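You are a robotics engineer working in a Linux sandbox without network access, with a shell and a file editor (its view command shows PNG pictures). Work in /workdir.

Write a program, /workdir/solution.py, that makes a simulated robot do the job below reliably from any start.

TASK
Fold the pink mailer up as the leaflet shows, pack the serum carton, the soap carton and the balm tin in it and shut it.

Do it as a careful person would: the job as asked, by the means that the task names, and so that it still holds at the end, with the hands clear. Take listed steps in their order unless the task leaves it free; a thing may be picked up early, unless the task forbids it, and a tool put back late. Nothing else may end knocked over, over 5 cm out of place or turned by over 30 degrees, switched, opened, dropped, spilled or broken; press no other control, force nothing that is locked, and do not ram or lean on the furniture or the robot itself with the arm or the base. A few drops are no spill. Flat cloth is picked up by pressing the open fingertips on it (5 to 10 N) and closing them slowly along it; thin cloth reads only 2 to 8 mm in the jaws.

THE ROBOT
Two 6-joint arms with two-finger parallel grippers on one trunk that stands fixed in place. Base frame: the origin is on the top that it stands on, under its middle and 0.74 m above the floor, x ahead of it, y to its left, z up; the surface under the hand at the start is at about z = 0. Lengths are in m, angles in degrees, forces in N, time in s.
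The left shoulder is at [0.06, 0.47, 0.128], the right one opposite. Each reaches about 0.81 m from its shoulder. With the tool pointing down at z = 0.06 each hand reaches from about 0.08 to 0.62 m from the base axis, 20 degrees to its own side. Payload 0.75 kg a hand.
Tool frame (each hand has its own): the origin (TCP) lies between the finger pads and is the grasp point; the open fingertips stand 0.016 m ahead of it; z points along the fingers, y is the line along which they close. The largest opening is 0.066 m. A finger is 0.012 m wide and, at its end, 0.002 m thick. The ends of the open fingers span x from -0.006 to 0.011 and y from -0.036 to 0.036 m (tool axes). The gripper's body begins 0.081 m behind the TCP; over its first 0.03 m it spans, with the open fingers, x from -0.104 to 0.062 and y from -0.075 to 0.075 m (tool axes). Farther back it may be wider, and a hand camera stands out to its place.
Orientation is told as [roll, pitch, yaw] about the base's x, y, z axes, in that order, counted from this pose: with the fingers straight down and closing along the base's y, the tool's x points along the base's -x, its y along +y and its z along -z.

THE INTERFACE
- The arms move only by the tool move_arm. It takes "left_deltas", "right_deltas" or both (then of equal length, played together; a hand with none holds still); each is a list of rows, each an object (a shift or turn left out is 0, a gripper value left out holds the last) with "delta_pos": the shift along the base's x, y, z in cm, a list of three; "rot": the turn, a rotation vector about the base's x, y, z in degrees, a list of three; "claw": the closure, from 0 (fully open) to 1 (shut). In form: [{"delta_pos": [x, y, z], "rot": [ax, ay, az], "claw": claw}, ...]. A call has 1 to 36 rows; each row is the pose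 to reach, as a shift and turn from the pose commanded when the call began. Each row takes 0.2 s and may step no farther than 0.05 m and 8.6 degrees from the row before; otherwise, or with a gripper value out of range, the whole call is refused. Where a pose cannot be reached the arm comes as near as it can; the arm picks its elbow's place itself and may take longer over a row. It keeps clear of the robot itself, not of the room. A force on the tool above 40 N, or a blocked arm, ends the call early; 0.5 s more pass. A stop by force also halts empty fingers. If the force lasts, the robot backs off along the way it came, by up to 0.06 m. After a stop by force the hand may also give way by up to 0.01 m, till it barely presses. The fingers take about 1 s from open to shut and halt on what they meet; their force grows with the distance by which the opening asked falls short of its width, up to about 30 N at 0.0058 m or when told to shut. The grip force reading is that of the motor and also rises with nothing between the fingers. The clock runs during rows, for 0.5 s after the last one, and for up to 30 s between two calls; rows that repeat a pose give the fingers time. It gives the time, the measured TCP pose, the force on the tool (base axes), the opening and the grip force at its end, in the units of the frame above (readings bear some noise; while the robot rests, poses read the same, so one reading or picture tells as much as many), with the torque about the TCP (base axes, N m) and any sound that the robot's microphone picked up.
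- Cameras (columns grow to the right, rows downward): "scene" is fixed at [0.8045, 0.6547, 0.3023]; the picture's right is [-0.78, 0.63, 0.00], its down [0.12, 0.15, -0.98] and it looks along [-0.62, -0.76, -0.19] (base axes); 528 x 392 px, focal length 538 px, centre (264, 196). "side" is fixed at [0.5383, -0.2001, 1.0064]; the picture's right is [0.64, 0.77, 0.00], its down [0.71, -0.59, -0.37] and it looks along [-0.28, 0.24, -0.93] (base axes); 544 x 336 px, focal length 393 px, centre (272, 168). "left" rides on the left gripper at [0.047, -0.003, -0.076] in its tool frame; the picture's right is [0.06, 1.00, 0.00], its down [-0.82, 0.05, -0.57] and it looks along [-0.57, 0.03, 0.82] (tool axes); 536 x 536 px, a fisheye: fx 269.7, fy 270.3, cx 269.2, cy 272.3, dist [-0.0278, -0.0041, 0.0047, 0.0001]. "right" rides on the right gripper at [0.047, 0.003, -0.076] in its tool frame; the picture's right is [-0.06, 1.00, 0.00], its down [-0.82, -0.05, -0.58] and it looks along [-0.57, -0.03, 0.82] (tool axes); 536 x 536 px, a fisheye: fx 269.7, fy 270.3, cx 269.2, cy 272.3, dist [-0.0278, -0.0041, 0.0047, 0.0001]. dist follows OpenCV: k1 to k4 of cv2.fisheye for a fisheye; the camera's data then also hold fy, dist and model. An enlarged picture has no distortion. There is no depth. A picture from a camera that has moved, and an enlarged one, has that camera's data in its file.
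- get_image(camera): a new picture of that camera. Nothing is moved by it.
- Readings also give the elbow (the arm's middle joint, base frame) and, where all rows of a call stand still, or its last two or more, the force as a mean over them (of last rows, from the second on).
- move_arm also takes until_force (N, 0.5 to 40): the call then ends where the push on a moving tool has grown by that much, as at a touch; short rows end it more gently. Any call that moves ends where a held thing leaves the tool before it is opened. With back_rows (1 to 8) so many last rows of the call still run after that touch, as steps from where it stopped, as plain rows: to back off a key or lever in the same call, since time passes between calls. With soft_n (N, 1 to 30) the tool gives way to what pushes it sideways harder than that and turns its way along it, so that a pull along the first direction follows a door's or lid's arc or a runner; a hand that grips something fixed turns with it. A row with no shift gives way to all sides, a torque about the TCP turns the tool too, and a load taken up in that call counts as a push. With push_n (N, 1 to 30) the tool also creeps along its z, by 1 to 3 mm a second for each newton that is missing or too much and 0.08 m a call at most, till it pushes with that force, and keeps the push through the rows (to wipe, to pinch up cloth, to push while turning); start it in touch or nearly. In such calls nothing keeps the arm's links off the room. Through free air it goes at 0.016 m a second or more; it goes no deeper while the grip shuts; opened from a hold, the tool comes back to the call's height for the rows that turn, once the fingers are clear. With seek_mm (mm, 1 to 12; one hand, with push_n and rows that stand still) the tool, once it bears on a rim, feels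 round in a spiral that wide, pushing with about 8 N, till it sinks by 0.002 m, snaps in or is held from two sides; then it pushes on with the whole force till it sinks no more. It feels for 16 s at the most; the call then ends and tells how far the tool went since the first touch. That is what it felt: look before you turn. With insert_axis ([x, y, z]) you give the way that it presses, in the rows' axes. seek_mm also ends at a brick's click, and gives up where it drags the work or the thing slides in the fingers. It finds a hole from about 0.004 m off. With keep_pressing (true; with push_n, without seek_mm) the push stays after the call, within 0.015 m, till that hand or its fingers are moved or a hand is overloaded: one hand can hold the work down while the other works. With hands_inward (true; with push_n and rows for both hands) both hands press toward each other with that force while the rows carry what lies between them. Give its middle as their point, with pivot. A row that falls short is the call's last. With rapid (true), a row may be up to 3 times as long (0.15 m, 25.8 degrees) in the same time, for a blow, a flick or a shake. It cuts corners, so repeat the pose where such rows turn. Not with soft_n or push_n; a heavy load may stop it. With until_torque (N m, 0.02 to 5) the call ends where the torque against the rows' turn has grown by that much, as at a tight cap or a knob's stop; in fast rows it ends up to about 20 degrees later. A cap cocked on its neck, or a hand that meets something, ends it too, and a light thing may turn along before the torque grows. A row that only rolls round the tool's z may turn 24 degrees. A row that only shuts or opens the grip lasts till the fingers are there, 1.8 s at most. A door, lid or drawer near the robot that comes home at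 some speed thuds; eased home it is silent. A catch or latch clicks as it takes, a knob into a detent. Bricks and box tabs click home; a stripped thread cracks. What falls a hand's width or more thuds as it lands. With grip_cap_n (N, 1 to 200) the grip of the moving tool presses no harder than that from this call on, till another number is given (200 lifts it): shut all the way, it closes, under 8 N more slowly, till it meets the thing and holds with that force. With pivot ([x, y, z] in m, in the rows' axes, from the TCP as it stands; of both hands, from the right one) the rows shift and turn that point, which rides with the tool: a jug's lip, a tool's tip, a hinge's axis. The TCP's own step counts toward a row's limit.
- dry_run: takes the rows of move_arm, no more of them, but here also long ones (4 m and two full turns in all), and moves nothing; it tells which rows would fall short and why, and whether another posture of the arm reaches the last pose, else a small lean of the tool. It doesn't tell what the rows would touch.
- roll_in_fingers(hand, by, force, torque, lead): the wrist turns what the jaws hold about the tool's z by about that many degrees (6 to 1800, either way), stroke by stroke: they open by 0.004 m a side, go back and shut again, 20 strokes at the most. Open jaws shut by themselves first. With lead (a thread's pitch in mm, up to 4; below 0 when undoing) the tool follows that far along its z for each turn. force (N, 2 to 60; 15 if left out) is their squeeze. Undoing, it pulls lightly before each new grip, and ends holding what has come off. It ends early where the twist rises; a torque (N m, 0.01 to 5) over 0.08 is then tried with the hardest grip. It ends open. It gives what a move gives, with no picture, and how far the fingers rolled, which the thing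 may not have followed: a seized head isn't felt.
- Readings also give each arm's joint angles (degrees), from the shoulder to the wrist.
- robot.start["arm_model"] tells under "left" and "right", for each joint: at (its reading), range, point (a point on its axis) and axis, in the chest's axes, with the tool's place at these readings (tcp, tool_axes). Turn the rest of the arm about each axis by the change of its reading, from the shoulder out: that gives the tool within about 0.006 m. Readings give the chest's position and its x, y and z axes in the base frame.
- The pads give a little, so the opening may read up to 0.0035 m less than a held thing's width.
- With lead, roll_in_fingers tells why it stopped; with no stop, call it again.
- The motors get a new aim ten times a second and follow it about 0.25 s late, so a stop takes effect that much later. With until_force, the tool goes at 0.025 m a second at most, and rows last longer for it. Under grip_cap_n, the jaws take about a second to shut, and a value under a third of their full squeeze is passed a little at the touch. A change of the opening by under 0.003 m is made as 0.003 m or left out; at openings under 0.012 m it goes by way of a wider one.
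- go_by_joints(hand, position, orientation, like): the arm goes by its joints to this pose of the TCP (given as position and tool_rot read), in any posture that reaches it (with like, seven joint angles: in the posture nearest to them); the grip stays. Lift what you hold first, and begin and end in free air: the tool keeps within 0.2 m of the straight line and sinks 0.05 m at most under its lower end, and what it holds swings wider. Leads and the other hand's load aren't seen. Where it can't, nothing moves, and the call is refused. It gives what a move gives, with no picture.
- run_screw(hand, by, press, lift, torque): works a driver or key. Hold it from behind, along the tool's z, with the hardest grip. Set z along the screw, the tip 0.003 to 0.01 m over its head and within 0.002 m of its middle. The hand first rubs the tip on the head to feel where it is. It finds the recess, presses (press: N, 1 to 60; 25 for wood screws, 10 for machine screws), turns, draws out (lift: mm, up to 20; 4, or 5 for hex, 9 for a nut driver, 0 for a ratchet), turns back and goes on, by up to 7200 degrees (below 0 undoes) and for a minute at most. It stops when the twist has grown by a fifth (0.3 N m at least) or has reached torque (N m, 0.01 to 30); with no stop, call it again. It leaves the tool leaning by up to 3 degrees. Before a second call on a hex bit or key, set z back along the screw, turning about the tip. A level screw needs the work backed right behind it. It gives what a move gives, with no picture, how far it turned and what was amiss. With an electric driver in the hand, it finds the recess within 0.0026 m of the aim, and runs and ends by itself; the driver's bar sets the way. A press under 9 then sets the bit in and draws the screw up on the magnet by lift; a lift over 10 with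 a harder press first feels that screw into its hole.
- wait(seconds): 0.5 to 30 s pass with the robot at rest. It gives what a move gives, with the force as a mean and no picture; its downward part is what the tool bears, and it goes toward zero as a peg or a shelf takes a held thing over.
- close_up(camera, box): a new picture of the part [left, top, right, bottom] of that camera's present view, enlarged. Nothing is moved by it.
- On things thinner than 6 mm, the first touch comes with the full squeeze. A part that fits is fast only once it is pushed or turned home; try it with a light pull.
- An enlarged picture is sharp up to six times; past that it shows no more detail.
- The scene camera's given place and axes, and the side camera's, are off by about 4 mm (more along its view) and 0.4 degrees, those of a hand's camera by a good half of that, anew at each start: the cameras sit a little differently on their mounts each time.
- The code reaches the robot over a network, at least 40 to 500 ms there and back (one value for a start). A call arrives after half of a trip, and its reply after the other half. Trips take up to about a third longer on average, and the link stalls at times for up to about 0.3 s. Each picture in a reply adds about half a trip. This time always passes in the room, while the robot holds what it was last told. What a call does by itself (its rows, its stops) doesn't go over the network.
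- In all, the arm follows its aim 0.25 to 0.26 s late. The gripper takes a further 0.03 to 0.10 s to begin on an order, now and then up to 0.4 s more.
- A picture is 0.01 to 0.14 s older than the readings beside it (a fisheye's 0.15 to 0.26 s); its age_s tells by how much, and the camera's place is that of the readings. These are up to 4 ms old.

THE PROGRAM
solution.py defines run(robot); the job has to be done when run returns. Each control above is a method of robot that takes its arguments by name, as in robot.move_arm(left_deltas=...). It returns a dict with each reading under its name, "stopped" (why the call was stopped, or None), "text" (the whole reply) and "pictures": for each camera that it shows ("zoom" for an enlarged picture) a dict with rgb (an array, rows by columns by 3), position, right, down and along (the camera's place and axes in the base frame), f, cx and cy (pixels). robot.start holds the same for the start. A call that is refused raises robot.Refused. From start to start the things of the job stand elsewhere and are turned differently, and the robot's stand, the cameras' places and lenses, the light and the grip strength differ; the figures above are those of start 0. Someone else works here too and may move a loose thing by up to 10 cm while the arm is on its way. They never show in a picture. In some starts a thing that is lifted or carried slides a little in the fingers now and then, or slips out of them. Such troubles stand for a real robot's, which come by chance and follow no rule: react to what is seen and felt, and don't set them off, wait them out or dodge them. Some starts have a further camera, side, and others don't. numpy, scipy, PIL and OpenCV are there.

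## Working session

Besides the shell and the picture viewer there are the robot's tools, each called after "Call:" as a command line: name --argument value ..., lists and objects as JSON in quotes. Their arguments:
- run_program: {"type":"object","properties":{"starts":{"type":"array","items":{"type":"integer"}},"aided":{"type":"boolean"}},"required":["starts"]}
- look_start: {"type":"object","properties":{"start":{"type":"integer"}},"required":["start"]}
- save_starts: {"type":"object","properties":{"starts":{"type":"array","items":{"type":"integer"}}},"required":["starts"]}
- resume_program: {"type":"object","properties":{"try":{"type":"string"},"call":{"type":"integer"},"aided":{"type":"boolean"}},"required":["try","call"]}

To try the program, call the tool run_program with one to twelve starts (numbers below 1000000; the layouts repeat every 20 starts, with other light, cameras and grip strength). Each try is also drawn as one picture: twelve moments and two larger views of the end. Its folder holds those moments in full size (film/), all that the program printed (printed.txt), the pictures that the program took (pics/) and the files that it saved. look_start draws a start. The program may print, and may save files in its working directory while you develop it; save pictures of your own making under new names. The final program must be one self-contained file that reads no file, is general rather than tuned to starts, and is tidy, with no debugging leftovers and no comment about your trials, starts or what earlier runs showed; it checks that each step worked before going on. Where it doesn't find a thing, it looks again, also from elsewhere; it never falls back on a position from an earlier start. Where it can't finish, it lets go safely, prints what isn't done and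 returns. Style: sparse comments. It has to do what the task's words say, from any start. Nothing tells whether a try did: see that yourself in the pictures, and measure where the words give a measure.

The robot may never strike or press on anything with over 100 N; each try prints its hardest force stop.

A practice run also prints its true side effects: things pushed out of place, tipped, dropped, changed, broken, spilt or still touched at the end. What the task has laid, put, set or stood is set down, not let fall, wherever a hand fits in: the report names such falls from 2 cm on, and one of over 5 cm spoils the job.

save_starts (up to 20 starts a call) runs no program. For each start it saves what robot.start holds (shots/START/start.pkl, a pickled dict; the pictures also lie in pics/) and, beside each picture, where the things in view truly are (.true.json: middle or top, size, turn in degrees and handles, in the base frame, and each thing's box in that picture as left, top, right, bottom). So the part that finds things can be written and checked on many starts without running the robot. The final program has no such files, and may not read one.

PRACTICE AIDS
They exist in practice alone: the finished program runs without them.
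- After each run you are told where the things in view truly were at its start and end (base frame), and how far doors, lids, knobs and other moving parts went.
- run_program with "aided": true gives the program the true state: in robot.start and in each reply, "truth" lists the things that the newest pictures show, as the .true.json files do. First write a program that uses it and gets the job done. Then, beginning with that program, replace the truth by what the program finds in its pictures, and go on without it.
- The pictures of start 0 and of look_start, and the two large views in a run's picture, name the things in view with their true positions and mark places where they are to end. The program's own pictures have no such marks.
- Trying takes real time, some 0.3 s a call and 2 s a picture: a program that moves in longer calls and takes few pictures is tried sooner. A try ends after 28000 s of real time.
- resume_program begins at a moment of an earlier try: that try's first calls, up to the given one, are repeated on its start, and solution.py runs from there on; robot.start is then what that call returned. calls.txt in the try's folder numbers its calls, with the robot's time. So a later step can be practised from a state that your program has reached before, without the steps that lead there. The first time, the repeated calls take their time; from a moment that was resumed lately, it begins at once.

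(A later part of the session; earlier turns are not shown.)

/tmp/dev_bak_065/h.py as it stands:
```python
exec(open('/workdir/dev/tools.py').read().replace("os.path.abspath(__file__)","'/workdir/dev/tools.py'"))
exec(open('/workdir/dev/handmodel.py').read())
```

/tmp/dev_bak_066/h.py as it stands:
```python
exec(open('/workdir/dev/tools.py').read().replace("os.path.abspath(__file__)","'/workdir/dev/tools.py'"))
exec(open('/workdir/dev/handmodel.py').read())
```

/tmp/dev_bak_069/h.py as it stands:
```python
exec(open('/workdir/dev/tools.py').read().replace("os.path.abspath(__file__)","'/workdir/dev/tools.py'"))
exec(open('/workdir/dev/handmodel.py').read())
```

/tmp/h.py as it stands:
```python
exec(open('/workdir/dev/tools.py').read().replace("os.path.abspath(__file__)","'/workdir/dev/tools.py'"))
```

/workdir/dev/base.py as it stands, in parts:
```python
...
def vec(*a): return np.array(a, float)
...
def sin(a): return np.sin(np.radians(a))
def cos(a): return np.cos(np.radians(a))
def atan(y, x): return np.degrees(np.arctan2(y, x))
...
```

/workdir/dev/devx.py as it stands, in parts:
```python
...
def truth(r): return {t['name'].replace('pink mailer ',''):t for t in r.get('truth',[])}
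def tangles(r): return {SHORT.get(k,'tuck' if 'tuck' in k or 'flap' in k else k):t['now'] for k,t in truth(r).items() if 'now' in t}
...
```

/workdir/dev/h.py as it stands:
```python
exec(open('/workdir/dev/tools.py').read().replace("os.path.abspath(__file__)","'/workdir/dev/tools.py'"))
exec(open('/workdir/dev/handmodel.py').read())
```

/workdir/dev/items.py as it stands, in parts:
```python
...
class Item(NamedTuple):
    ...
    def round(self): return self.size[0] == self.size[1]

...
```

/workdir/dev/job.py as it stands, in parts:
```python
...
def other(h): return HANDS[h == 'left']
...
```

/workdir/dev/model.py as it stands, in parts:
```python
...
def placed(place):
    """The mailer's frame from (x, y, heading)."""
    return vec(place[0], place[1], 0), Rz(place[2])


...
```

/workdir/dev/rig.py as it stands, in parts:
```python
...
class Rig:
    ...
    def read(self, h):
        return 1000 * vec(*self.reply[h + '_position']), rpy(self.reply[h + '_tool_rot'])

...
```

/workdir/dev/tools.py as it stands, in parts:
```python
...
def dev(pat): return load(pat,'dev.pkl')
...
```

```bash
cd /workdir; ./tr "'071_start79',80,135,only='lift',full=True" | cut -c1-220; python3 -c "
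exec(open('/workdir/dev/h.py').read())
d=dev('071_start79')
for i,e in enumerate(d['log'][:50],d['base']+1):
    A=tangles(e['reply']); print(i,e['name'],A.get('front'),end='; ')
"
```

```text
80    see [ 277.2 -130.9    5. ] 
81 lift_front/lift/land:909 |L [20 -23 3] d[-0.9 -0.5 -1.1] F[0 -4 29] P[0 0 -24] w0.0 |R [35 -123 132] d[-74. -95.3 46.8] F[-3 -1 0] P[0 0 0] w2.0
82 lift_front/lift/land:909 |L [20 -23 3] d[-0.9 -0.6 -1.1] F[-1 -5 30] P[0 0 -24] w0.0 |R [40 -118 129] d[-68.7 -89.8 44. ] F[-3 -1 0] P[0 0 0] w4.0
83 lift_front/lift/land:909 |L [20 -23 3] d[-0.9 -0.6 -1.1] F[-1 -4 31] P[0 0 -24] w0.0 |R [46 -111 126] d[-62.2 -83.2 41.4] F[-2 -1 -1] P[0 0 0] w5.9
84 lift_front/lift/land:909 |L [20 -23 3] d[-0.9 -0.6 -1.1] F[0 -4 29] P[0 0 -24] w0.0 |R [51 -105 121] d[-57.5 -76.7 36.6] F[-2 -1 -1] P[0 0 0] w7.9
85 lift_front/lift/land:909 |L [20 -23 3] d[-0.9 -0.6 -1.1] F[1 -3 31] P[0 0 -24] w0.0 |R [57 -98 119] d[-51.2 -69.6 34.5] F[-1 -2 0] P[0 0 0] w10.1
86 lift_front/lift/land:909 |L [20 -23 3] d[-0.9 -0.6 -1.1] F[0 -4 31] P[0 0 -24] w0.0 |R [62 -91 116] d[-46.5 -63. 31.1] F[-2 -1 -2] P[0 0 0] w13.0
87 lift_front/lift/land:909 |L [20 -23 3] d[-0.9 -0.6 -1.1] F[0 -3 30] P[0 0 -24] w0.0 |R [68 -84 113] d[-40.4 -56.4 28.2] F[-1 -1 0] P[0 0 0] w13.0
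88 lift_front/lift/land:909 |L [20 -23 3] d[-0.9 -0.6 -1.1] F[0 -3 30] P[0 0 -24] w0.0 |R [73 -77 109] d[-35.3 -49.1 24.6] F[-2 -1 0] P[0 0 0] w16.0
89 lift_front/lift/land:909 |L [20 -23 3] d[-0.9 -0.6 -1.1] F[0 -2 30] P[0 0 -24] w0.0 |R [78 -71 106] d[-30.5 -42.7 20.9] F[-2 -1 0] P[0 0 0] w19.1
90 lift_front/lift/land:909 |L [20 -23 3] d[-0.8 -0.5 -1.1] F[0 -4 31] P[0 0 -24] w0.0 |R [84 -64 102] d[-25. -36.1 17.3] F[-2 -1 -1] P[0 0 0] w19.1
91 lift_front/lift/land:909 |L [20 -23 3] d[-0.8 -0.5 -1.1] F[1 -3 30] P[0 0 -24] w0.0 |R [89 -57 100] d[-20. -28.9 14.8] F[-2 -1 -1] P[0 0 0] w23.0
92 lift_front/lift/land:909 |L [20 -23 3] d[-0.8 -0.5 -1.1] F[0 -4 31] P[0 0 -24] w0.0 |R [94 -50 96] d[-14.9 -22.1 11.3] F[-1 -1 0] P[0 0 0] w23.0
93 lift_front/lift/land:909 |L [20 -23 3] d[-0.8 -0.5 -1.1] F[1 -3 31] P[0 0 -24] w0.0 |R [100 -44 93] d[-9. -15.8 8.1] F[-3 -1 0] P[0 0 0] w27.0
94 lift_front/lift/land:909 |L [20 -23 3] d[-0.8 -0.5 -1.1] F[1 -4 30] P[0 0 -24] w0.0 |R [104 -37 89] d[-4.3 -8.6 3.8] F[-2 -3 -1] P[0 0 0] w30.1
95 lift_front/lift/land:909 |L [20 -23 3] d[-0.8 -0.5 -1.1] F[0 -4 29] P[0 0 -24] w0.0 |R [109 -30 87] d[0.3 -1.9 2. ] F[-3 -2 0] P[0 0 0] w30.1
96 lift_front/lift/land:910 |L [20 -23 3] d[-0.8 -0.5 -1.1] F[1 -3 29] P[0 0 -24] w0.0 |R [109 -30 72] d[0.5 -1.6 60.5] F[0 0 0] P[0 0 0] w30.1
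97 lift_front/lift/land:910 |L [20 -23 3] d[-0.8 -0.5 -1.1] F[1 -2 29] P[0 0 -24] w0.0 |R [108 -30 59] d[-0.6 -1.9 47.1] F[1 -1 2] P[0 0 0] w30.1
98 lift_front/lift/land:910 |L [20 -23 3] d[-0.8 -0.5 -1.1] F[-1 -2 30] P[0 0 -24] w0.0 |R [108 -30 46] d[-0.4 -1.8 34.1] F[0 1 1] P[0 0 0] w30.1
99 lift_front/lift/land:910 |L [20 -23 3] d[-0.8 -0.5 -1.1] F[1 -2 30] P[0 0 -24] w0.0 |R [109 -29 33] d[0.9 -1.2 20.9] F[1 0 1] P[0 0 0] w30.1
100 lift_front/lift/land:910 |L [20 -23 3] d[-0.8 -0.5 -1.1] F[0 -3 29] P[0 0 -24] w0.0 |R [109 -29 19] d[0.5 -1.2 7.4] F[1 0 1] P[0 0 0] w30.1
101 lift_front/lift/land:910 |L [20 -23 3] d[-0.8 -0.5 -1.1] F[0 -3 30] P[0 0 -24] w0.0 |R [109 -30 11] d[0.1 -1.5 -0.4] F[0 0 1] P[0 0 0] w30.1
102 lift_front/lift/land/settle:285 |L [20 -23 3] d[-0.8 -0.5 -1.1] F[0 -3 31] P[0 0 -24] w0.0 |R [108 -28 11] d[-0.7 -0.4 -0.5] F[-1 -2 -1] P[0 0 0] w30.1
103 lift_front/lift/land/settle:285 |L [20 -23 3] d[-0.8 -0.5 -1.1] F[1 -3 29] P[0 0 -24] w0.0 |R [109 -27 13] d[0.3 0.6 1. ] F[-3 -1 0] P[0 0 0] w30.1
104 lift_front/lift/land:912 |L [20 -23 3] d[-0.8 -0.5 -1.1] F[0 -3 30] P[0 0 -24] w0.0 |R [109 -28 11] d[0.7 0.2 6.8] F[0 0 0] P[0 0 -3] w30.1
105 lift_front/lift/land:912 |L [20 -23 3] d[-0.8 -0.5 -1.1] F[0 -3 31] P[0 0 -24] w0.0 |R [109 -28 9] d[0.8 0. 5.2] F[1 0 1] P[0 0 -3] w30.1
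106 lift_front/lift/land:912 |L [20 -23 3] d[-0.8 -0.5 -1.1] F[1 -2 31] P[0 0 -24] w0.0 |R [109 -28 6] d[0.4 0. 2.3] F[1 0 2] P[0 0 -3] w30.1
107 lift_front/lift/land:912 |L [20 -23 3] d[-0.8 -0.5 -1.1] F[0 -2 30] P[0 0 -24] w0.0 |R [109 -28 6] d[0.5 0. 2.2] F[1 -1 6] P[0 0 -3] w29.9
108 lift_front/lift/land:912 |L [20 -23 3] d[-0.8 -0.5 -1.1] F[0 -2 30] P[0 0 -24] w0.0 |R [109 -28 6] d[0.5 0. 2.2] F[0 -1 8] P[0 0 -3] w29.5
109 lift_front/lift:943 |L [20 -23 3] d[-0.8 -0.5 -1.1] F[0 -1 31] P[0 0 -24] w0.0 |R [109 -28 5] d[0.3 0.1 -0.1] F[1 1 4] P[0 0 0] w30.1
110 lift_front/lift:943 |L [20 -23 3] d[-0.8 -0.5 -1.1] F[0 -1 30] P[0 0 -24] w0.0 |R [107 -29 6] d[-1.6 -0.7 0.6] F[-2 -1 0] P[0 0 0] w30.1
111 lift_front/lift:943 |L [20 -23 3] d[-0.8 -0.5 -1.1] F[0 -1 30] P[0 0 -24] w0.0 |R [109 -27 9] d[0.4 1.2 4.2] F[0 0 -1] P[0 0 0] w30.1
112 lift_front/lift:943 |L [20 -23 3] d[-0.8 -0.5 -1.1] F[-1 -1 29] P[0 0 -24] w0.0 |R [111 -25 7] d[2.6 2.5 2.5] F[2 2 -1] P[0 0 0] w30.1
113 lift_front/lift:943 |L [20 -23 3] d[-0.8 -0.5 -1.1] F[0 -2 30] P[0 0 -24] w0.0 |R [110 -26 7] d[1.9 1.9 2.1] F[0 -1 0] P[0 0 0] w30.1
114 lift_front/lift:944 |L [20 -23 3] d[-0.8 -0.5 -1.1] F[1 -3 29] P[0 0 -24] w0.0 |R [109 -27 6] d[0.5 1. 1.1] F[-1 0 1] P[0 0 0] w19.1
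115 lift_front/lift:944 |L [20 -22 3] d[-0.8 -0.4 -1.1] F[0 -2 30] P[0 0 -24] w0.0 |R [109 -27 6] d[0.4 1. 1. ] F[-1 0 1] P[0 0 0] w19.1
116 lift_front/lift:944 |L [20 -22 3] d[-0.9 -0.4 -1.1] F[1 -3 30] P[0 0 -24] w0.0 |R [109 -27 6] d[0.4 1. 1. ] F[1 -1 2] P[0 0 0] w19.1
117 lift_front/lift:905 |L [20 -22 3] d[-0.6 0.3 -1.2] F[-4 -6 30] P[10 0 -24] w0.0 |R [109 -27 6] d[0.2 0.9 0.9] F[6 -1 7] P[-15 0 -1] w19.3
118 lift_front/lift:905 |L [20 -21 3] d[-0.6 0.8 -1.3] F[-6 0 27] P[10 0 -24] w0.0 |R [109 -27 6] d[0. 1. 0.9] F[10 -1 9] P[-15 0 -1] w20.0
119 lift_front/lift:905 |L [20 -21 3] d[-0.7 1.4 -1.6] F[-12 3 29] P[10 0 -24] w0.0 |R [108 -27 6] d[-0.2 0.9 0.9] F[16 0 10] P[-15 0 -1] w20.5
120 lift_front/lift:905 |L [20 -21 3] d[-0.7 1.4 -1.6] F[-12 4 30] P[5 0 -24] w0.0 |R [108 -27 6] d[30.8 1. -48.4] F[14 -1 6] P[-7 0 -13] w20.3
121 lift_front/lift:905 |L [20 -21 3] d[-0.7 1.4 -1.5] F[-13 3 31] P[5 0 -24] w0.0 |R [93 -19 7] d[15.7 8.6 -47.8] F[4 -1 5] P[-7 0 -13] w19.1
122 lift_front/lift:905 |L [20 -21 3] d[-0.6 1.4 -1.5] F[-10 2 27] P[5 0 -24] w0.0 |R [88 -17 6] d[10.8 11.2 -48. ] F[4 1 4] P[-7 0 -13] w19.1
123 lift_front/lift:905 |L [20 -21 3] d[-0.5 1.3 -1.5] F[-11 3 28] P[5 0 -24] w0.0 |R [79 -11 7] d[1.3 16.8 -47.5] F[2 1 0] P[-7 0 -13] w19.1
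124 lift_front/lift:905 |L [20 -21 3] d[-0.5 1.3 -1.5] F[-11 3 28] P[5 0 -24] w0.0 |R [77 -12 7] d[-0.2 15.7 -47.5] F[3 2 0] P[-7 0 -13] w19.1
125 lift_front/lift:905 |L [20 -21 3] d[-0.4 1.3 -1.4] F[-11 2 29] P[5 0 -24] w0.0 |R [76 -13 7] d[-1.3 14.7 -47.4] F[3 2 -1] P[-7 0 -13] w19.1
126 lift_front/lift:905 |L [21 -21 3] d[-0.2 1.3 -1.4] F[-10 3 28] P[5 0 -24] w0.0 |R [73 -15 9] d[-4.2 12.7 -45. ] F[2 2 -2] P[-7 0 -13] w19.1
127 lift_front/lift:905 |L [21 -21 3] d[-0.3 1.2 -1.4] F[-9 2 28] P[5 0 -24] w0.0 |R [73 -15 12] d[-4.3 12.8 -41.9] F[4 3 -1] P[-7 0 -13] w19.1
128 lift_front/lift:905 |L [21 -21 3] d[-0.2 0.8 -1.3] F[-10 2 29] P[5 0 -24] w0.0 |R [72 -16 15] d[-5.5 11.9 -39.2] F[3 1 -1] P[-7 0 -13] w19.1
129 lift_front/lift:905 |L [21 -21 3] d[-0.2 0.7 -1.3] F[-9 1 29] P[5 0 -24] w0.0 |R [71 -17 18] d[-6.5 11.2 -36.6] F[3 1 -1] P[-7 0 -13] w19.1
130 lift_front/lift:905 |L [21 -21 3] d[-0.2 0.6 -1.3] F[-9 2 29] P[5 0 -24] w0.0 |R [70 -18 21] d[-7.3 10.1 -33.5] F[3 2 -1] P[-7 0 -13] w19.1
131 lift_front/lift:905 |L [21 -21 3] d[-0.1 0.6 -1.2] F[-8 3 27] P[5 0 -24] w0.0 |R [68 -20 23] d[-9.3 8. -31.6] F[2 2 -1] P[-7 0 -13] w19.1
132 lift_front/lift:905 |L [21 -22 3] d[-0.2 0.5 -1.2] F[-7 2 29] P[5 0 -24] w0.0 |R [67 -21 25] d[-10.7 7.3 -28.9] F[3 2 -1] P[-7 0 -13] w19.1
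133 lift_front/lift:905 |L [21 -22 3] d[-0.2 0.5 -1.2] F[-7 1 29] P[5 0 -24] w0.0 |R [65 -22 27] d[-12. 5.8 -27. ] F[2 2 0] P[-7 0 -13] w19.1
134 lift_front/lift:905 |L [21 -22 3] d[-0.2 0.4 -1.1] F[-6 0 27] P[5 0 -24] w0.0 |R [63 -24 30] d[-14.3 4.1 -24.9] F[3 2 -1] P[-7 0 -13] w19.1
135 lift_front/lift:905 |L [21 -22 3] d[-0.1 0.3 -1.2] F[-6 0 27] P[5 0 -24] w0.0 |R [61 -25 31] d[-15.9 2.9 -23.2] F[3 2 0] P[-7 0 -13] w19.1
73 move_arm 0.1; 74 move_arm 0.1; 75 move_arm 0.1; 76 move_arm 0.1; 77 move_arm 0.1; 78 move_arm 0.1; 79 get_image 0.1; 80 close_up 0.1; 81 move_arm 0.1; 82 move_arm 0.1; 83 move_arm 0.1; 84 move_arm 0.1; 85 move_arm 0.1; 86 move_arm 0.1; 87 move_arm 0.1; 88 move_arm 0.1; 89 move_arm 0.1; 90 move_arm 0.1; 91 move_arm 0.1; 92 move_arm 0.1; 93 move_arm 0.1; 94 move_arm 0.1; 95 move_arm 0.1; 96 move_arm 0.1; 97 move_arm 0.1; 98 move_arm 0.1; 99 move_arm 0.1; 100 move_arm 0.1; 101 move_arm 0.1; 102 move_arm 0.1; 103 move_arm 0.1; 104 move_arm 0.1; 105 move_arm 0.1; 106 move_arm 0.1; 107 move_arm 0.1; 108 move_arm 0.1; 109 move_arm 0.1; 110 move_arm 0.1; 111 move_arm 0.1; 112 move_arm 0.1; 113 move_arm 0.1; 114 move_arm 0.1; 115 move_arm 0.0; 116 move_arm 0.0; 117 move_arm 0.0; 118 move_arm 0.0; 119 move_arm 0.0; 120 move_arm 0.0; 121 move_arm 0.0; 122 move_arm 0.0; 
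```

```bash
cd /workdir; ./tr "'071_start79',136,400,only='lift:905',full=True,hands=['right']" | cut -c1-220 | head -5; ./tr "'071_start79',136,400,only='lift',hands=['right']" | grep -v "land:9\|settle" | cut -c1-150 | awk '{ $2=""; print }' | grep -v "w19.[0-4]$" | head -120
```

```text
141  |R [26 -164 160] d[1.4 0.9 0.5] F[2 1 0] P[0 0 0] w66.1
143  [ 277.8 -130.9 5. ]
172  |R [108 -28 5] d[-0.7 -0.1 0.1] F[-2 -1 1] P[0 0 0] w30.1
173  |R [108 -28 7] d[-0.6 0.4 1.5] F[-2 -1 0] P[0 0 0] w30.1
174  |R [108 -28 7] d[-0.6 0.3 2.1] F[0 0 -1] P[0 0 0] w30.1
175  |R [110 -26 7] d[1.4 1.5 1.7] F[2 1 0] P[0 0 0] w30.1
176  |R [110 -26 6] d[1.4 1.6 1.3] F[0 0 1] P[0 0 0] w30.1
180  |R [109 -26 4] d[0.5 1.8 -0.9] F[5 0 3] P[-16 0 -1] w19.6
181  |R [109 -27 3] d[0.3 1.5 -1.6] F[10 0 5] P[-16 0 -1] w20.2
182  |R [108 -26 3] d[-0.2 1.5 -1.5] F[15 0 7] P[-16 0 -1] w20.9
183  |R [108 -26 4] d[30.7 1.6 -50.5] F[20 3 2] P[-8 0 -14] w21.2
184  |R [108 -26 4] d[30.4 1.6 -50.4] F[21 4 0] P[-8 0 -14] w21.8
185  |R [108 -26 4] d[30.3 1.5 -50.3] F[20 3 -2] P[-8 0 -14] w21.8
186  |R [107 -27 6] d[30.1 1.4 -48.2] F[21 4 -2] P[-8 0 -14] w22.0 front=2
187  |R [107 -27 10] d[30.1 1.4 -44.7] F[21 5 -1] P[-8 0 -14] w21.8 front=6
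188  |R [107 -27 12] d[29.6 1.2 -42.1] F[22 5 0] P[-8 0 -14] w22.0 front=8
189  |R [80 -19 14] d[2.8 9.1 -40.7] F[1 1 1] P[-8 0 -14] w19.1 M[-2.6 -1. 0. ] front=0
190  |R [70 -14 12] d[-7.5 14.2 -42.5] F[3 2 0] P[-8 0 -14] w19.1 M[-2.6 -1. 0. ]
204  |R [26 -165 161] d[1. -0.1 1. ] F[1 0 0] P[0 0 0] w63.5
206  [ 278.4 -131.1 4.7]
236  |R [109 -28 5] d[0.6 -0.4 -0. ] F[3 0 4] P[0 0 0] w30.6
237  |R [109 -29 5] d[-0.1 -0.9 0.4] F[1 0 0] P[0 0 0] w30.6
238  |R [108 -28 7] d[-0.6 -0.3 2.4] F[0 0 0] P[0 0 0] w30.6
239  |R [109 -27 7] d[0.8 0.7 1.9] F[1 0 0] P[0 0 0] w30.6
240  |R [109 -27 5] d[0.9 0.9 0.1] F[1 -1 3] P[0 0 0] w30.6
245  |R [109 -28 3] d[0.7 0.2 -1.8] F[14 2 8] P[-17 0 -1] w20.0
246  |R [109 -28 3] d[0.2 0.2 -1.6] F[19 0 10] P[-17 0 -1] w20.5
247  |R [109 -28 3] d[31.4 0.2 -51. ] F[15 -2 4] P[-8 0 -15] w20.9
248  |R [109 -28 3] d[31.3 0.2 -50.9] F[19 1 3] P[-8 0 -15] w21.1
249  |R [108 -28 4] d[30.8 -0.1 -50.5] F[21 4 -1] P[-8 0 -15] w21.8
250  |R [108 -28 4] d[30.7 -0.1 -50.3] F[21 4 -2] P[-8 0 -15] w21.8
251  |R [108 -28 6] d[30.5 0.2 -48.3] F[21 4 -1] P[-8 0 -15] w21.8 front=2
252  |R [108 -28 9] d[30.1 -0.1 -44.9] F[23 5 0] P[-8 0 -15] w21.6 front=6
253  |R [105 -30 12] d[27.8 -1.8 -42. ] F[21 3 -1] P[-8 0 -15] w21.8 M[-3.4 -0.6 -0.6] front=8
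254  |R [67 -11 12] d[-9.9 16.5 -42.6] F[1 2 0] P[-8 0 -15] w18.5 M[-3.4 -0.8 -0.7] front=0
255  |R [67 -13 12] d[-10.6 15.4 -42.5] F[4 3 -1] P[-8 0 -15] w18.5 M[-3.4 -0.8 -0.7]
256  |R [66 -16 14] d[-11.5 12. -39.9] F[2 2 -1] P[-8 0 -15] w18.5 M[-3.4 -0.8 -0.7]
257  |R [64 -17 17] d[-13.1 10.8 -37.7] F[2 1 -1] P[-8 0 -15] w18.5 M[-3.4 -0.8 -0.7]
258  |R [64 -18 19] d[-13.7 10.3 -35.6] F[3 1 -1] P[-8 0 -15] w18.5 M[-3.4 -0.6 -0.6]
259  |R [62 -19 22] d[-15.3 8.6 -32.6] F[3 2 0] P[-8 0 -15] w18.5 M[-3.4 -0.6 -0.6]
260  |R [60 -21 24] d[-17.8 6.5 -30.4] F[3 3 0] P[-8 0 -15] w18.5 M[-3.4 -0.6 -0.6]
261  |R [58 -23 26] d[-19.4 5. -28.7] F[1 3 0] P[-8 0 -15] w18.5 M[-3.4 -0.6 -0.6]
262  |R [57 -24 27] d[-20.4 3.8 -27.1] F[2 1 -1] P[-8 0 -15] w18.5 M[-3.4 -0.6 -0.6]
263  |R [78 -27 57] d[-9.5 0.7 -11.2] F[0 1 0] P[0 0 0] w18.5 M[-3.4 -0.6 -0.6]
264  |R [81 -27 61] d[-7. 0.8 -7. ] F[-2 -1 -1] P[0 0 0] w18.5 M[-3.4 -0.6 -0.6]
265  |R [84 -26 65] d[-3.5 1.6 -3.5] F[-3 -1 0] P[0 0 0] w18.5 M[-3.4 -0.6 -0.6]
266  |R [88 -27 68] d[0.4 0.9 -0.3] F[-3 -2 0] P[0 0 0] w18.5 M[-3.4 -0.6 -0.6]
267  |R [88 -27 133] d[0. 0.7 -1.5] F[0 0 0] P[0 0 0] w18.5 M[-3.4 -0.6 -0.6]
268  |R [26 -164 160] d[0.7 0.8 0.1] F[2 1 1] P[0 0 0] w66.1 M[-3.4 -0.6 -0.6]
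270  [ 276.4 -130.9 4.1]
300  |R [108 -28 5] d[-1. -0.5 0.2] F[-3 -1 1] P[0 0 0] w30.1
301  |R [108 -28 5] d[-0.4 -0.1 0.2] F[0 0 -1] P[0 0 0] w30.1
302  |R [108 -28 8] d[-0.5 -0.2 3. ] F[-1 0 -2] P[0 0 0] w30.1
303  |R [110 -27 7] d[1.4 1.2 2.5] F[2 1 -1] P[0 0 0] w30.1
304  |R [110 -27 6] d[1. 0.8 1.5] F[0 0 0] P[0 0 0] w30.1
308  |R [109 -27 5] d[0.4 0.8 0.4] F[7 1 7] P[-18 0 -1] w19.6
309  |R [109 -27 5] d[-0. 0.5 0.5] F[13 1 8] P[-18 0 -1] w20.5
310  |R [108 -28 6] d[-0.5 0.4 0.6] F[17 0 9] P[-18 0 -1] w21.1
332  |R [26 -165 161] d[1.1 -0.2 1.3] F[2 0 1] P[0 0 0] w63.5
334  [ 280.4 -129.9 4.2]
364  |R [109 -27 5] d[0.4 0.8 -0.2] F[2 2 7] P[0 0 0] w30.2
365  |R [107 -28 5] d[-1.7 -0.4 0.1] F[0 1 -1] P[0 0 0] w30.6
366  |R [107 -28 6] d[-1.8 -0.4 1.5] F[0 0 -1] P[0 0 0] w30.6
367  |R [109 -27 6] d[0. 1. 1.1] F[3 1 0] P[0 0 0] w30.6
368  |R [109 -27 5] d[0.8 0.6 0.2] F[0 -1 0] P[0 0 0] w30.6
369  |R [110 -29 4] d[1.2 -0.7 -0.5] F[-1 -1 0] P[0 0 0] w18.7
370  |R [110 -29 4] d[1.2 -0.8 -0.6] F[0 -2 -1] P[0 0 0] w18.7
371  |R [110 -29 4] d[1.2 -0.8 -0.7] F[0 0 1] P[0 0 0] w18.7
373  |R [109 -29 3] d[0.4 -0.9 -1.9] F[14 0 7] P[-19 0 -1] w20.0
374  |R [108 -29 3] d[-0.2 -0.8 -1.9] F[22 1 9] P[-19 0 -1] w21.1
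375  |R [108 -29 3] d[30.9 -0.8 -51.3] F[21 1 5] P[-9 0 -17] w21.2
376  |R [108 -29 3] d[30.8 -0.8 -51.2] F[21 0 1] P[-9 0 -17] w21.4
377  |R [108 -29 3] d[30.7 -0.8 -51.2] F[23 2 0] P[-9 0 -17] w21.6
378  |R [108 -29 5] d[30.3 -1. -49.2] F[24 4 -2] P[-9 0 -17] w22.0 front=2
379  |R [107 -29 8] d[29.9 -1.2 -46.5] F[24 4 -1] P[-9 0 -17] w21.8 front=4
380  |R [107 -29 11] d[29.6 -1. -43.3] F[24 4 -1] P[-9 0 -17] w21.8 front=8
381  |R [106 -29 15] d[28.5 -1.5 -39.1] F[25 6 1] P[-9 0 -17] w21.8 M[-2.6 -0.7 -0.1] front=12
382  |R [68 -14 16] d[-9.2 14.2 -38.8] F[4 0 0] P[-9 0 -17] w18.5 front=0
383  |R [67 -14 16] d[-10.5 13.8 -38.5] F[6 2 1] P[-9 0 -17] w18.5
384  |R [66 -17 16] d[-11.7 11.2 -38.3] F[9 4 1] P[-9 0 -17] w18.5
385  |R [64 -19 16] d[-13.4 9.4 -38.3] F[5 1 0] P[-9 0 -17] w18.5
386  |R [61 -21 17] d[-16.1 7.1 -37.4] F[2 1 -1] P[-9 0 -17] w18.5
387  |R [60 -22 19] d[-17.2 6.3 -35.1] F[3 3 0] P[-9 0 -17] w18.5
388  |R [59 -23 22] d[-18.3 4.9 -32.6] F[3 2 0] P[-9 0 -17] w18.5
389  |R [57 -25 24] d[-20.8 3.2 -30.9] F[3 2 -1] P[-9 0 -17] w18.5
390  |R [55 -26 25] d[-22.2 1.9 -29. ] F[2 2 -1] P[-9 0 -17] w18.5
391  |R [77 -29 56] d[-10.9 -1.1 -12.4] F[0 0 0] P[0 0 0] w18.5
392  |R [80 -28 61] d[-7.6 0. -7.5] F[-3 -1 0] P[0 0 0] w18.5
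393  |R [83 -28 64] d[-4.4 0.5 -3.8] F[-2 -2 0] P[0 0 0] w18.5
394  |R [87 -27 68] d[-0.8 1.1 0.2] F[-2 -2 0] P[0 0 0] w18.5
395  |R [88 -28 133] d[0.4 -0.4 -1.5] F[0 0 -1] P[0 0 0] w18.5
396  |R [25 -164 161] d[-0.3 0.6 0.6] F[2 1 0] P[0 0 0] w66.1
398  [ 280.2 -129.1 3.8]
```

```bash
cd /workdir; cat > /tmp/c1.py <<'E'
exec(open('/workdir/dev/h.py').read())
d=dev(sys.argv[1]); h=sys.argv[4] if len(sys.argv)>4 else 'right'
for i,e in enumerate(d['log'],d['base']+1):
    if not int(sys.argv[2])<=i<=int(sys.argv[3]): continue
    r=e['reply']; st=[f for f,_ in e['stack']]
    if 'lift' not in st or 'land' in st or e['name']!='move_arm': continue
    T=truth(r); A=tangles(r); p,R=placed(e['place'])
    at,ax,w,_=e['pose'][h]; tip=at-ax[:,1]*np.sign(ax[2,1])*w/2
    tip=R.T@(tip-p); a=A.get('front',np.nan); piv=R.T@(1000*vec(*T['front wall']['pivot'])-p) if 'front wall' in T else vec(np.nan,0,0)
    rel=tip-[piv[0],0,piv[2]]
    L=R.T@(e['pose'][other(h)][0]-p)
    print(i,'t%.1f'%r['t'],'tip',tip,'a %.1f'%a,'piv',piv,'rad %.1f tang %.1f'%(rel[0]*cos(a)+rel[2]*sin(a),rel[2]*cos(a)-rel[0]*sin(a)),'w%.1f'%w,'F',(R.T@vec(*r[h+'_wrist_force'])).round(),'L',L,(R.T@vec(*r[other(h)+'_wrist_force'])).round())
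E
python3 /tmp/c1.py 071_start79 176 190;  python3 /tmp/c1.py 071_start79 240 255; python3 /tmp/c1.py 071_start79 368 383
```

```text
176 t253.6 tip [124.4 -26.4   1.7] a 0.0 piv [62.3 -4.6  2. ] rad 62.1 tang -0.3 w30.1 F [0. 0. 1.] L [ 20.2 -22.2   3.5] [ 1. -3. 29.]
177 t254.7 tip [118.7 -26.    2.9] a 0.0 piv [62.3 -4.6  2. ] rad 56.4 tang 0.9 w19.1 F [ 1. -0.  1.] L [ 20.2 -22.2   3.5] [ 1. -3. 29.]
178 t255.6 tip [118.6 -26.    2.7] a 0.0 piv [62.3 -4.6  2. ] rad 56.3 tang 0.7 w19.1 F [2. 0. 0.] L [ 20.2 -22.2   3.5] [ 0. -3. 30.]
179 t256.5 tip [118.6 -26.    2.5] a 0.0 piv [62.3 -4.6  2. ] rad 56.3 tang 0.5 w19.1 F [ 1. -0. -1.] L [ 20.2 -22.2   3.5] [ 1. -2. 30.]
180 t257.5 tip [118.4 -26.3   1.1] a 0.0 piv [62.3 -4.6  2. ] rad 56.1 tang -0.9 w19.6 F [ 5. -0.  3.] L [ 20.2 -21.6   3.2] [-4. -0. 29.]
181 t258.5 tip [118.5 -26.6   0.3] a 0.0 piv [62.3 -4.6  2. ] rad 56.2 tang -1.7 w20.2 F [10.  0.  5.] L [ 20.2 -21.1   2.9] [-7.  2. 26.]
182 t259.4 tip [118.3 -26.5   0.3] a 0.0 piv [62.3 -4.6  2. ] rad 56.0 tang -1.7 w20.9 F [15. -0.  7.] L [ 20.3 -20.5   2.7] [-13.   4.  28.]
183 t260.3 tip [118.1 -26.4   0.6] a 0.0 piv [62.3 -4.6  2. ] rad 55.9 tang -1.4 w21.2 F [20.  3.  2.] L [ 20.3 -20.5   2.7] [-14.   4.  30.]
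184 t261.2 tip [118.1 -26.4   0.6] a 0.0 piv [62.3 -4.6  2. ] rad 55.8 tang -1.4 w21.8 F [21.  4.  0.] L [ 20.3 -20.5   2.7] [-14.   4.  31.]
185 t262.2 tip [118.  -26.5   0.7] a 0.1 piv [62.3 -4.6  2. ] rad 55.7 tang -1.4 w21.8 F [20.  3. -2.] L [ 20.4 -20.5   2.7] [-14.   6.  30.]
186 t263.2 tip [117.9 -26.6   2.8] a 2.2 piv [62.3 -4.6  2. ] rad 55.6 tang -1.3 w22.0 F [21.  4. -2.] L [ 20.4 -20.5   2.7] [-13.   5.  30.]
187 t264.1 tip [117.8 -26.6   6.3] a 5.6 piv [62.3 -4.6  2. ] rad 55.7 tang -1.1 w21.8 F [21.  5. -1.] L [ 20.2 -20.6   2.7] [-14.   4.  30.]
188 t265.0 tip [117.4 -26.8   8.9] a 8.2 piv [62.3 -4.6  2. ] rad 55.5 tang -1.0 w22.0 F [22.  5. -0.] L [ 20.2 -20.7   2.7] [-14.   2.  29.]
189 t265.9 tip [ 89.1 -18.5  10.2] a 0.0 piv [61.3 -4.5  2. ] rad 27.8 tang 8.2 w19.1 F [1. 1. 1.] L [ 19.9 -20.8   2.9] [-10.   4.  27.]
190 t266.8 tip [ 78.7 -13.3   8.3] a 0.0 piv [61.3 -4.5  2. ] rad 17.4 tang 6.3 w19.1 F [3. 2. 0.] L [ 19.8 -20.9   2.7] [-11.   2.  30.]
240 t321.6 tip [124.  -27.    0.4] a 0.3 piv [63.1 -4.9  2. ] rad 60.9 tang -2.0 w30.6 F [ 1. -1.  3.] L [ 20.9 -22.2   3.4] [-1. -1. 30.]
241 t322.7 tip [119.2 -27.4   1.7] a 0.3 piv [63.1 -4.9  2. ] rad 56.2 tang -0.6 w19.1 F [ 1. -0.  1.] L [ 20.9 -22.2   3.4] [-0.  0. 31.]
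242 t323.6 tip [119.2 -27.5   1.6] a 0.3 piv [63.1 -4.9  2. ] rad 56.2 tang -0.7 w19.1 F [ 2. -1.  1.] L [ 20.9 -22.2   3.4] [-0.  1. 29.]
243 t324.5 tip [119.2 -27.5   1.5] a 0.3 piv [63.1 -4.9  2. ] rad 56.2 tang -0.8 w19.1 F [2. 0. 1.] L [ 20.9 -22.2   3.4] [ 0.  0. 30.]
244 t325.5 tip [118.9 -27.7   0.7] a 0.0 piv [63.1 -4.9  2. ] rad 55.9 tang -1.3 w19.4 F [7. 0. 4.] L [ 21.  -21.7   3.2] [-6.  0. 34.]
245 t326.4 tip [118.8 -27.7   0.1] a 0.0 piv [63.1 -4.9  2. ] rad 55.8 tang -1.9 w20.0 F [14.  2.  8.] L [ 21.  -21.1   2.8] [-9.  1. 33.]
246 t327.3 tip [118.6 -27.8   0.2] a 0.0 piv [63.1 -4.9  2. ] rad 55.5 tang -1.8 w20.5 F [19.  0. 10.] L [ 21.1 -20.5   2.9] [-13.  -2.  33.]
247 t328.3 tip [118.7 -27.8   0.2] a 0.0 piv [63.1 -4.9  2. ] rad 55.6 tang -1.8 w20.9 F [15. -2.  4.] L [ 21.1 -20.5   3. ] [-14.  -1.  33.]
248 t329.2 tip [118.7 -27.8   0.2] a 0.0 piv [63.1 -4.9  2. ] rad 55.6 tang -1.8 w21.1 F [19.  1.  3.] L [ 21.1 -20.5   3. ] [-14.  -1.  31.]
249 t330.4 tip [118.5 -28.1   0.5] a 0.3 piv [63.1 -4.9  2. ] rad 55.5 tang -1.8 w21.8 F [21.  4. -1.] L [ 21.1 -20.5   3. ] [-14.   3.  30.]
250 t331.3 tip [118.5 -28.1   0.7] a 0.5 piv [63.1 -4.9  2. ] rad 55.4 tang -1.8 w21.8 F [21.  4. -2.] L [ 21.  -20.6   2.9] [-12.  -1.  30.]
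251 t332.2 tip [118.2 -27.8   2.7] a 2.3 piv [63.1 -4.9  2. ] rad 55.1 tang -1.5 w21.8 F [21.  4. -1.] L [ 20.9 -20.6   3. ] [-13.   2.  30.]
252 t333.1 tip [117.8 -28.1   6.2] a 5.8 piv [62.1 -4.8  2. ] rad 55.9 tang -1.5 w21.6 F [23.  5. -0.] L [ 20.8 -20.7   3. ] [-12.   1.  30.]
253 t334.1 tip [115.5 -29.8   8.9] a 7.6 piv [61.1 -4.8  2. ] rad 54.9 tang -0.3 w21.8 F [21.  3. -1.] L [ 19.7 -20.7   2.8] [-12.   2.  30.]
254 t335.1 tip [ 76.  -11.    8.3] a 0.2 piv [61.  -5.8  2. ] rad 15.0 tang 6.2 w18.5 F [1. 2. 0.] L [ 19.5 -20.8   2.9] [-12.   3.  30.]
255 t336.2 tip [ 75.3 -12.2   8.4] a 0.2 piv [61.  -5.8  2. ] rad 14.3 tang 6.3 w18.5 F [ 4.  3. -1.] L [ 19.7 -20.9   2.9] [-10.   3.  26.]
368 t454.9 tip [123.9 -27.4   0.5] a 0.0 piv [62.9 -4.7  2. ] rad 61.1 tang -1.5 w30.6 F [-0. -1.  0.] L [ 21.9 -21.8   3.3] [ 1. -3. 30.]
369 t456.1 tip [118.7 -28.7   1.6] a 0.0 piv [62.9 -4.7  2. ] rad 55.9 tang -0.4 w18.7 F [-1. -1.  0.] L [ 21.9 -21.8   3.3] [ 1. -2. 29.]
370 t457.0 tip [118.7 -28.8   1.5] a 0.0 piv [62.9 -4.7  2. ] rad 55.8 tang -0.5 w18.7 F [ 0. -2. -1.] L [ 21.9 -21.8   3.3] [ 1. -2. 29.]
371 t457.9 tip [118.7 -28.8   1.4] a 0.0 piv [62.9 -4.7  2. ] rad 55.8 tang -0.6 w18.7 F [-0. -0.  1.] L [ 21.9 -21.7   3.3] [ 1. -2. 30.]
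372 t458.8 tip [118.7 -28.9   0.2] a 0.0 piv [62.9 -4.7  2. ] rad 55.8 tang -1.8 w19.4 F [ 5. -1.  4.] L [ 21.9 -21.3   3. ] [-5. -2. 31.]
373 t459.8 tip [118.5 -28.9  -0. ] a 0.0 piv [62.9 -4.7  2. ] rad 55.7 tang -2.0 w20.0 F [14.  0.  7.] L [ 21.8 -20.4   2.9] [-8.  2. 31.]
374 t460.8 tip [118.4 -28.8  -0.2] a 0.0 piv [62.9 -4.7  2. ] rad 55.5 tang -2.2 w21.1 F [22.  1.  9.] L [ 21.9 -20.    2.8] [-13.   1.  29.]
375 t461.7 tip [118.3 -28.8  -0.2] a 0.0 piv [62.9 -4.7  2. ] rad 55.5 tang -2.2 w21.2 F [21.  1.  5.] L [ 21.9 -20.    2.8] [-13.   2.  30.]
376 t462.6 tip [118.3 -28.8  -0.1] a 0.0 piv [62.9 -4.7  2. ] rad 55.5 tang -2.1 w21.4 F [21.  0.  1.] L [ 21.9 -19.9   2.8] [-13.   3.  29.]
377 t463.5 tip [118.3 -28.8  -0.2] a 0.0 piv [62.9 -4.7  2. ] rad 55.5 tang -2.2 w21.6 F [23.  2. -0.] L [ 21.9 -19.9   2.9] [-14.   3.  30.]
378 t464.9 tip [118.1 -29.    1.9] a 1.9 piv [62.9 -4.7  2. ] rad 55.2 tang -2.0 w22.0 F [24.  4. -2.] L [ 21.9 -19.9   2.9] [-15.   3.  30.]
379 t465.9 tip [117.7 -29.2   4.6] a 4.5 piv [61.9 -4.6  2. ] rad 55.8 tang -1.8 w21.8 F [24.  4. -1.] L [ 21.6 -20.    2.8] [-13.   2.  28.]
380 t466.8 tip [117.4 -29.    7.8] a 7.8 piv [61.9 -4.6  2. ] rad 55.8 tang -1.8 w21.8 F [24.  4. -1.] L [ 21.5 -20.    2.8] [-13.   1.  29.]
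381 t467.7 tip [116.3 -29.5  12. ] a 11.5 piv [61.9 -4.6  2. ] rad 55.3 tang -1.0 w21.8 F [25.  6.  1.] L [ 21.  -20.3   2.8] [-14.   1.  27.]
382 t468.6 tip [ 76.7 -13.3  12.2] a 0.2 piv [61.9 -4.6  2. ] rad 14.9 tang 10.2 w18.5 F [4. 0. 0.] L [ 22.1 -20.3   2.8] [-14.   1.  30.]
383 t469.5 tip [ 75.4 -13.8  12.5] a 0.2 piv [62.9 -4.7  2. ] rad 12.6 tang 10.4 w18.5 F [6. 2. 1.] L [ 22.1 -20.4   2.8] [-14.   0.  30.]
```

```bash
cd /workdir; for r in 070_start79 070_start72 067_start60 067_start61 067_start62 069_start70; do echo $r; python3 - <<E
exec(open('/workdir/dev/h.py').read())
d=dev('$r')
for i,e in enumerate(d['log'],d['base']+1):
    r=e['reply']; st=[f for f,_ in e['stack']]
    if e['name']!='move_arm' or 'land' in st: continue
    if not ('lift_front' in st and 'against' in st or 'fold_front' in st and 'against' in st): continue
    T=truth(r); A=tangles(r); p,R=placed(e['place']); h='right'
    at,ax,w,_=e['pose'][h]; tip=R.T@(at-ax[:,1]*np.sign(ax[2,1])*w/2-p); a=A.get('front',np.nan); F=R.T@vec(*r[h+'_wrist_force'])
    ph=atan(tip[2]-1.5,tip[0]-59)
    print(i,st[-2],e['args'].get('right_deltas'),'tip',tip,'ang %.0f r %.1f'%(ph,np.hypot(tip[2]-1.5,tip[0]-59)),'a %.1f'%a,'w%.1f'%w,'F',F.round(),'Fr %.1f Ft %.1f'%(F[0]*cos(a)+F[2]*sin(a),F[0]*sin(a)-F[2]*cos(a)),(r.get('stopped') or '')[:40])
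E
done
```

```text
070_start79
88 lift 3 tip [118.5 -28.2   0.2] ang -1 r 59.5 a 0.0 w21.1 F [14. -2.  4.] Fr 14.1 Ft -4.3 
89 lift 16 tip [ 67.4 -23.2  27.7] ang 72 r 27.5 a 0.0 w19.4 F [ 3.  2. -0.] Fr 2.6 Ft 0.3 
90 lift 4 tip [ 94.8 -26.7  66.3] ang 61 r 74.0 a 0.0 w19.4 F [-3. -1. -1.] Fr -2.6 Ft 0.7 
102 lift 3 tip [118.4 -29.3  -0.1] ang -2 r 59.4 a 0.0 w20.5 F [17. -0.  9.] Fr 16.5 Ft -9.4 
103 lift 16 tip [110.7 -29.4   5.6] ang 5 r 51.9 a 0.5 w19.1 F [-1. -2. -1.] Fr -0.8 Ft 0.7 stopped in row 8 (left hand): the force 
130 lift 3 tip [118.4 -28.6  -0. ] ang -1 r 59.4 a 0.0 w21.4 F [18.  1.  8.] Fr 18.4 Ft -8.2 
131 lift 16 tip [ 65.3 -24.9  24.7] ang 75 r 24.1 a 0.1 w18.5 F [ 2.  2. -1.] Fr 2.5 Ft 1.1 
132 lift 4 tip [ 94.6 -27.7  65.5] ang 61 r 73.2 a 0.1 w18.5 F [-1.  0. -0.] Fr -0.9 Ft 0.4 
144 lift 3 tip [118.8 -28.7   0.1] ang -1 r 59.9 a 0.0 w20.5 F [17. -0.  8.] Fr 16.6 Ft -7.9 
145 lift 16 tip [ 98.9 -30.8  10.1] ang 12 r 40.8 a 0.8 w18.5 F [-1. -1. -0.] Fr -1.4 Ft 0.3 stopped in row 10 (left hand): the force
172 lift 3 tip [118.7 -28.3  -0. ] ang -1 r 59.7 a 0.0 w21.4 F [17. -0.  7.] Fr 16.6 Ft -6.7 
173 lift 16 tip [ 64.5 -24.   22.6] ang 75 r 21.8 a 4.7 w19.3 F [ 3.  2. -1.] Fr 3.3 Ft 1.0 
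174 lift 4 tip [ 96.7 -26.   65.5] ang 59 r 74.3 a 4.7 w19.3 F [-3. -1. -0.] Fr -2.6 Ft 0.1 
186 lift 3 tip [117.1 -29.3   0.1] ang -1 r 58.1 a 4.6 w20.9 F [20.  1. 11.] Fr 21.0 Ft -9.6 
187 lift 16 tip [ 70.4 -29.3  18. ] ang 55 r 20.1 a 61.1 w20.0 F [ 9.  5. -4.] Fr 0.3 Ft 9.7 
188 lift 4 tip [ 95.1 -29.4  59.3] ang 58 r 68.2 a 28.6 w19.1 F [-2. -1. -1.] Fr -2.1 Ft 0.3 
204 fold 25 tip [ 17.3 -20.4  23.4] ang 152 r 47.1 a 154.6 w0.0 F [ 5. -1. 20.] Fr 4.5 Ft 20.3 
206 fold 19 tip [ 87.4 -22.   77.6] ang 70 r 81.2 a 96.1 w0.0 F [-3. -1.  0.] Fr 0.5 Ft -2.8 
070_start72
91 lift 3 tip [119.2 -28.7   0.1] ang -1 r 60.2 a 0.0 w22.0 F [13. -2.  7.] Fr 13.5 Ft -6.6 
92 lift 16 tip [ 68.1 -24.6  25.7] ang 69 r 25.9 a 0.0 w19.4 F [ 3.  2. -1.] Fr 3.2 Ft 0.6 
93 lift 4 tip [ 96.  -27.6  65. ] ang 60 r 73.5 a 0.0 w19.4 F [-3. -2. -1.] Fr -2.7 Ft 1.0 
105 lift 3 tip [119.5 -31.1   0. ] ang -1 r 60.6 a 0.0 w21.7 F [17.  1.  9.] Fr 17.3 Ft -9.4 
106 lift 16 tip [ 68.4 -26.1  25. ] ang 68 r 25.3 a 0.0 w19.1 F [ 3.  2. -1.] Fr 2.9 Ft 1.3 
107 lift 4 tip [ 97.1 -29.5  64.6] ang 59 r 73.7 a 0.0 w19.1 F [-3. -2. -0.] Fr -2.8 Ft 0.3 
117 lift 3 tip [119.6 -31.3   0. ] ang -1 r 60.6 a 0.0 w21.7 F [15. -3.  8.] Fr 15.5 Ft -7.6 
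118 lift 16 tip [ 66.3 -24.4  24.6] ang 72 r 24.2 a 3.8 w19.1 F [ 3.  2. -1.] Fr 2.5 Ft 1.1 
119 lift 4 tip [ 96.7 -28.3  65.8] ang 60 r 74.5 a 3.8 w19.1 F [-2. -2. -0.] Fr -2.5 Ft 0.3 
130 lift 3 tip [118.4 -27.4  -0.1] ang -2 r 59.4 a 3.2 w21.7 F [17. -1. 10.] Fr 17.9 Ft -9.2 
131 lift 16 tip [ 72.5 -27.8  20.4] ang 54 r 23.2 a 61.9 w20.3 F [ 8.  6. -4.] Fr 0.8 Ft 9.0 
132 lift 4 tip [ 96.9 -28.6  59.8] ang 57 r 69.5 a 28.5 w18.8 F [-2. -1. -0.] Fr -1.6 Ft -0.3 
148 fold 25 tip [ 17.  -17.5  23.6] ang 152 r 47.5 a 154.8 w0.0 F [ 6.  2. 19.] Fr 2.5 Ft 19.6 
150 fold 19 tip [ 87.8 -22.5  78.1] ang 69 r 81.8 a 96.0 w0.0 F [-3. -0.  0.] Fr 0.3 Ft -2.9 
067_start60
69 lift 3 tip [120.1 -28.    0. ] ang -1 r 61.1 a -0.0 w44.0 F [18.  0.  8.] Fr 17.8 Ft -7.7 
70 lift 16 tip [ 96.5 -30.2  46.8] ang 50 r 58.8 a 50.1 w43.8 F [15.  4. 10.] Fr 17.4 Ft 4.8 
71 lift 4 tip [ 96.  -28.8  66. ] ang 60 r 74.4 a 21.4 w41.9 F [-2. -1. -0.] Fr -2.0 Ft -0.3 
78 fold 25 tip [ 17.  -17.5  22.3] ang 154 r 46.9 a 157.2 w0.0 F [ 5.  2. 17.] Fr 1.9 Ft 17.9 
80 fold 19 tip [ 87.7 -22.6  78.6] ang 70 r 82.3 a 96.1 w0.0 F [-3. -2. -1.] Fr -0.4 Ft -2.8 
067_start61
71 lift 3 tip [120.  -27.5   0.2] ang -1 r 61.0 a -0.0 w43.6 F [16.  1.  9.] Fr 16.3 Ft -9.3 
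72 lift 16 tip [ 99.  -30.8  44.6] ang 47 r 58.8 a 46.3 w43.6 F [15.  5.  9.] Fr 16.8 Ft 4.8 
73 lift 4 tip [ 95.1 -27.3  66.6] ang 61 r 74.5 a 20.2 w41.6 F [-2. -1.  0.] Fr -2.1 Ft -1.0 
80 fold 25 tip [ 18.1 -18.7  22. ] ang 153 r 45.8 a 157.2 w0.0 F [ 5.  1. 17.] Fr 2.0 Ft 17.7 
82 fold 19 tip [ 88.8 -23.   76.8] ang 68 r 81.0 a 96.1 w0.0 F [-3. -2.  0.] Fr 0.4 Ft -2.7 
067_start62
70 lift 3 tip [119.2 -28.    0.2] ang -1 r 60.2 a -0.0 w43.7 F [15. -1.  7.] Fr 15.1 Ft -7.3 
71 lift 16 tip [ 97.6 -29.1  46.8] ang 50 r 59.5 a 49.6 w44.0 F [15.  6.  8.] Fr 16.3 Ft 6.2 
72 lift 4 tip [ 95.  -28.4  64.2] ang 60 r 72.3 a 20.8 w41.5 F [-1. -2.  0.] Fr -1.2 Ft -0.7 
79 fold 25 tip [ 16.8 -18.3  23.6] ang 152 r 47.6 a 155.6 w0.0 F [ 6.  2. 18.] Fr 1.7 Ft 19.4 
81 fold 19 tip [ 87.3 -22.1  77.9] ang 70 r 81.5 a 96.0 w0.0 F [-3. -2. -1.] Fr -0.3 Ft -3.2 
069_start70
85 lift 3 tip [119.7 -27.7   0.2] ang -1 r 60.7 a -0.0 w44.6 F [14. -1. 10.] Fr 13.7 Ft -10.0 
86 lift 16 tip [ 65.9 -25.6  25.6] ang 74 r 25.1 a 9.3 w42.0 F [ 1.  2. -1.] Fr 1.2 Ft 1.3 
87 lift 4 tip [ 97.  -28.4  65.1] ang 59 r 74.1 a 9.3 w42.0 F [-3. -2.  0.] Fr -2.5 Ft -0.8 
97 lift 3 tip [118.5 -27.2   0.1] ang -1 r 59.5 a 8.7 w45.4 F [14. -1.  9.] Fr 15.1 Ft -6.7 
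98 lift 16 tip [ 75.3 -30.8  27.5] ang 58 r 30.7 a 67.3 w42.6 F [7. 2. 0.] Fr 2.9 Ft 6.0 
99 lift 4 tip [ 97.  -27.8  63. ] ang 58 r 72.3 a 31.8 w41.8 F [-1. -2. -0.] Fr -1.3 Ft -0.3 
106 fold 25 tip [ 16.5 -17.1  20.9] ang 155 r 46.8 a 158.4 w0.0 F [ 6.  2. 15.] Fr 0.5 Ft 16.4 
108 fold 19 tip [ 87.7 -22.3  77.8] ang 69 r 81.5 a 96.2 w0.0 F [-2. -2.  1.] Fr 0.8 Ft -2.1 
```

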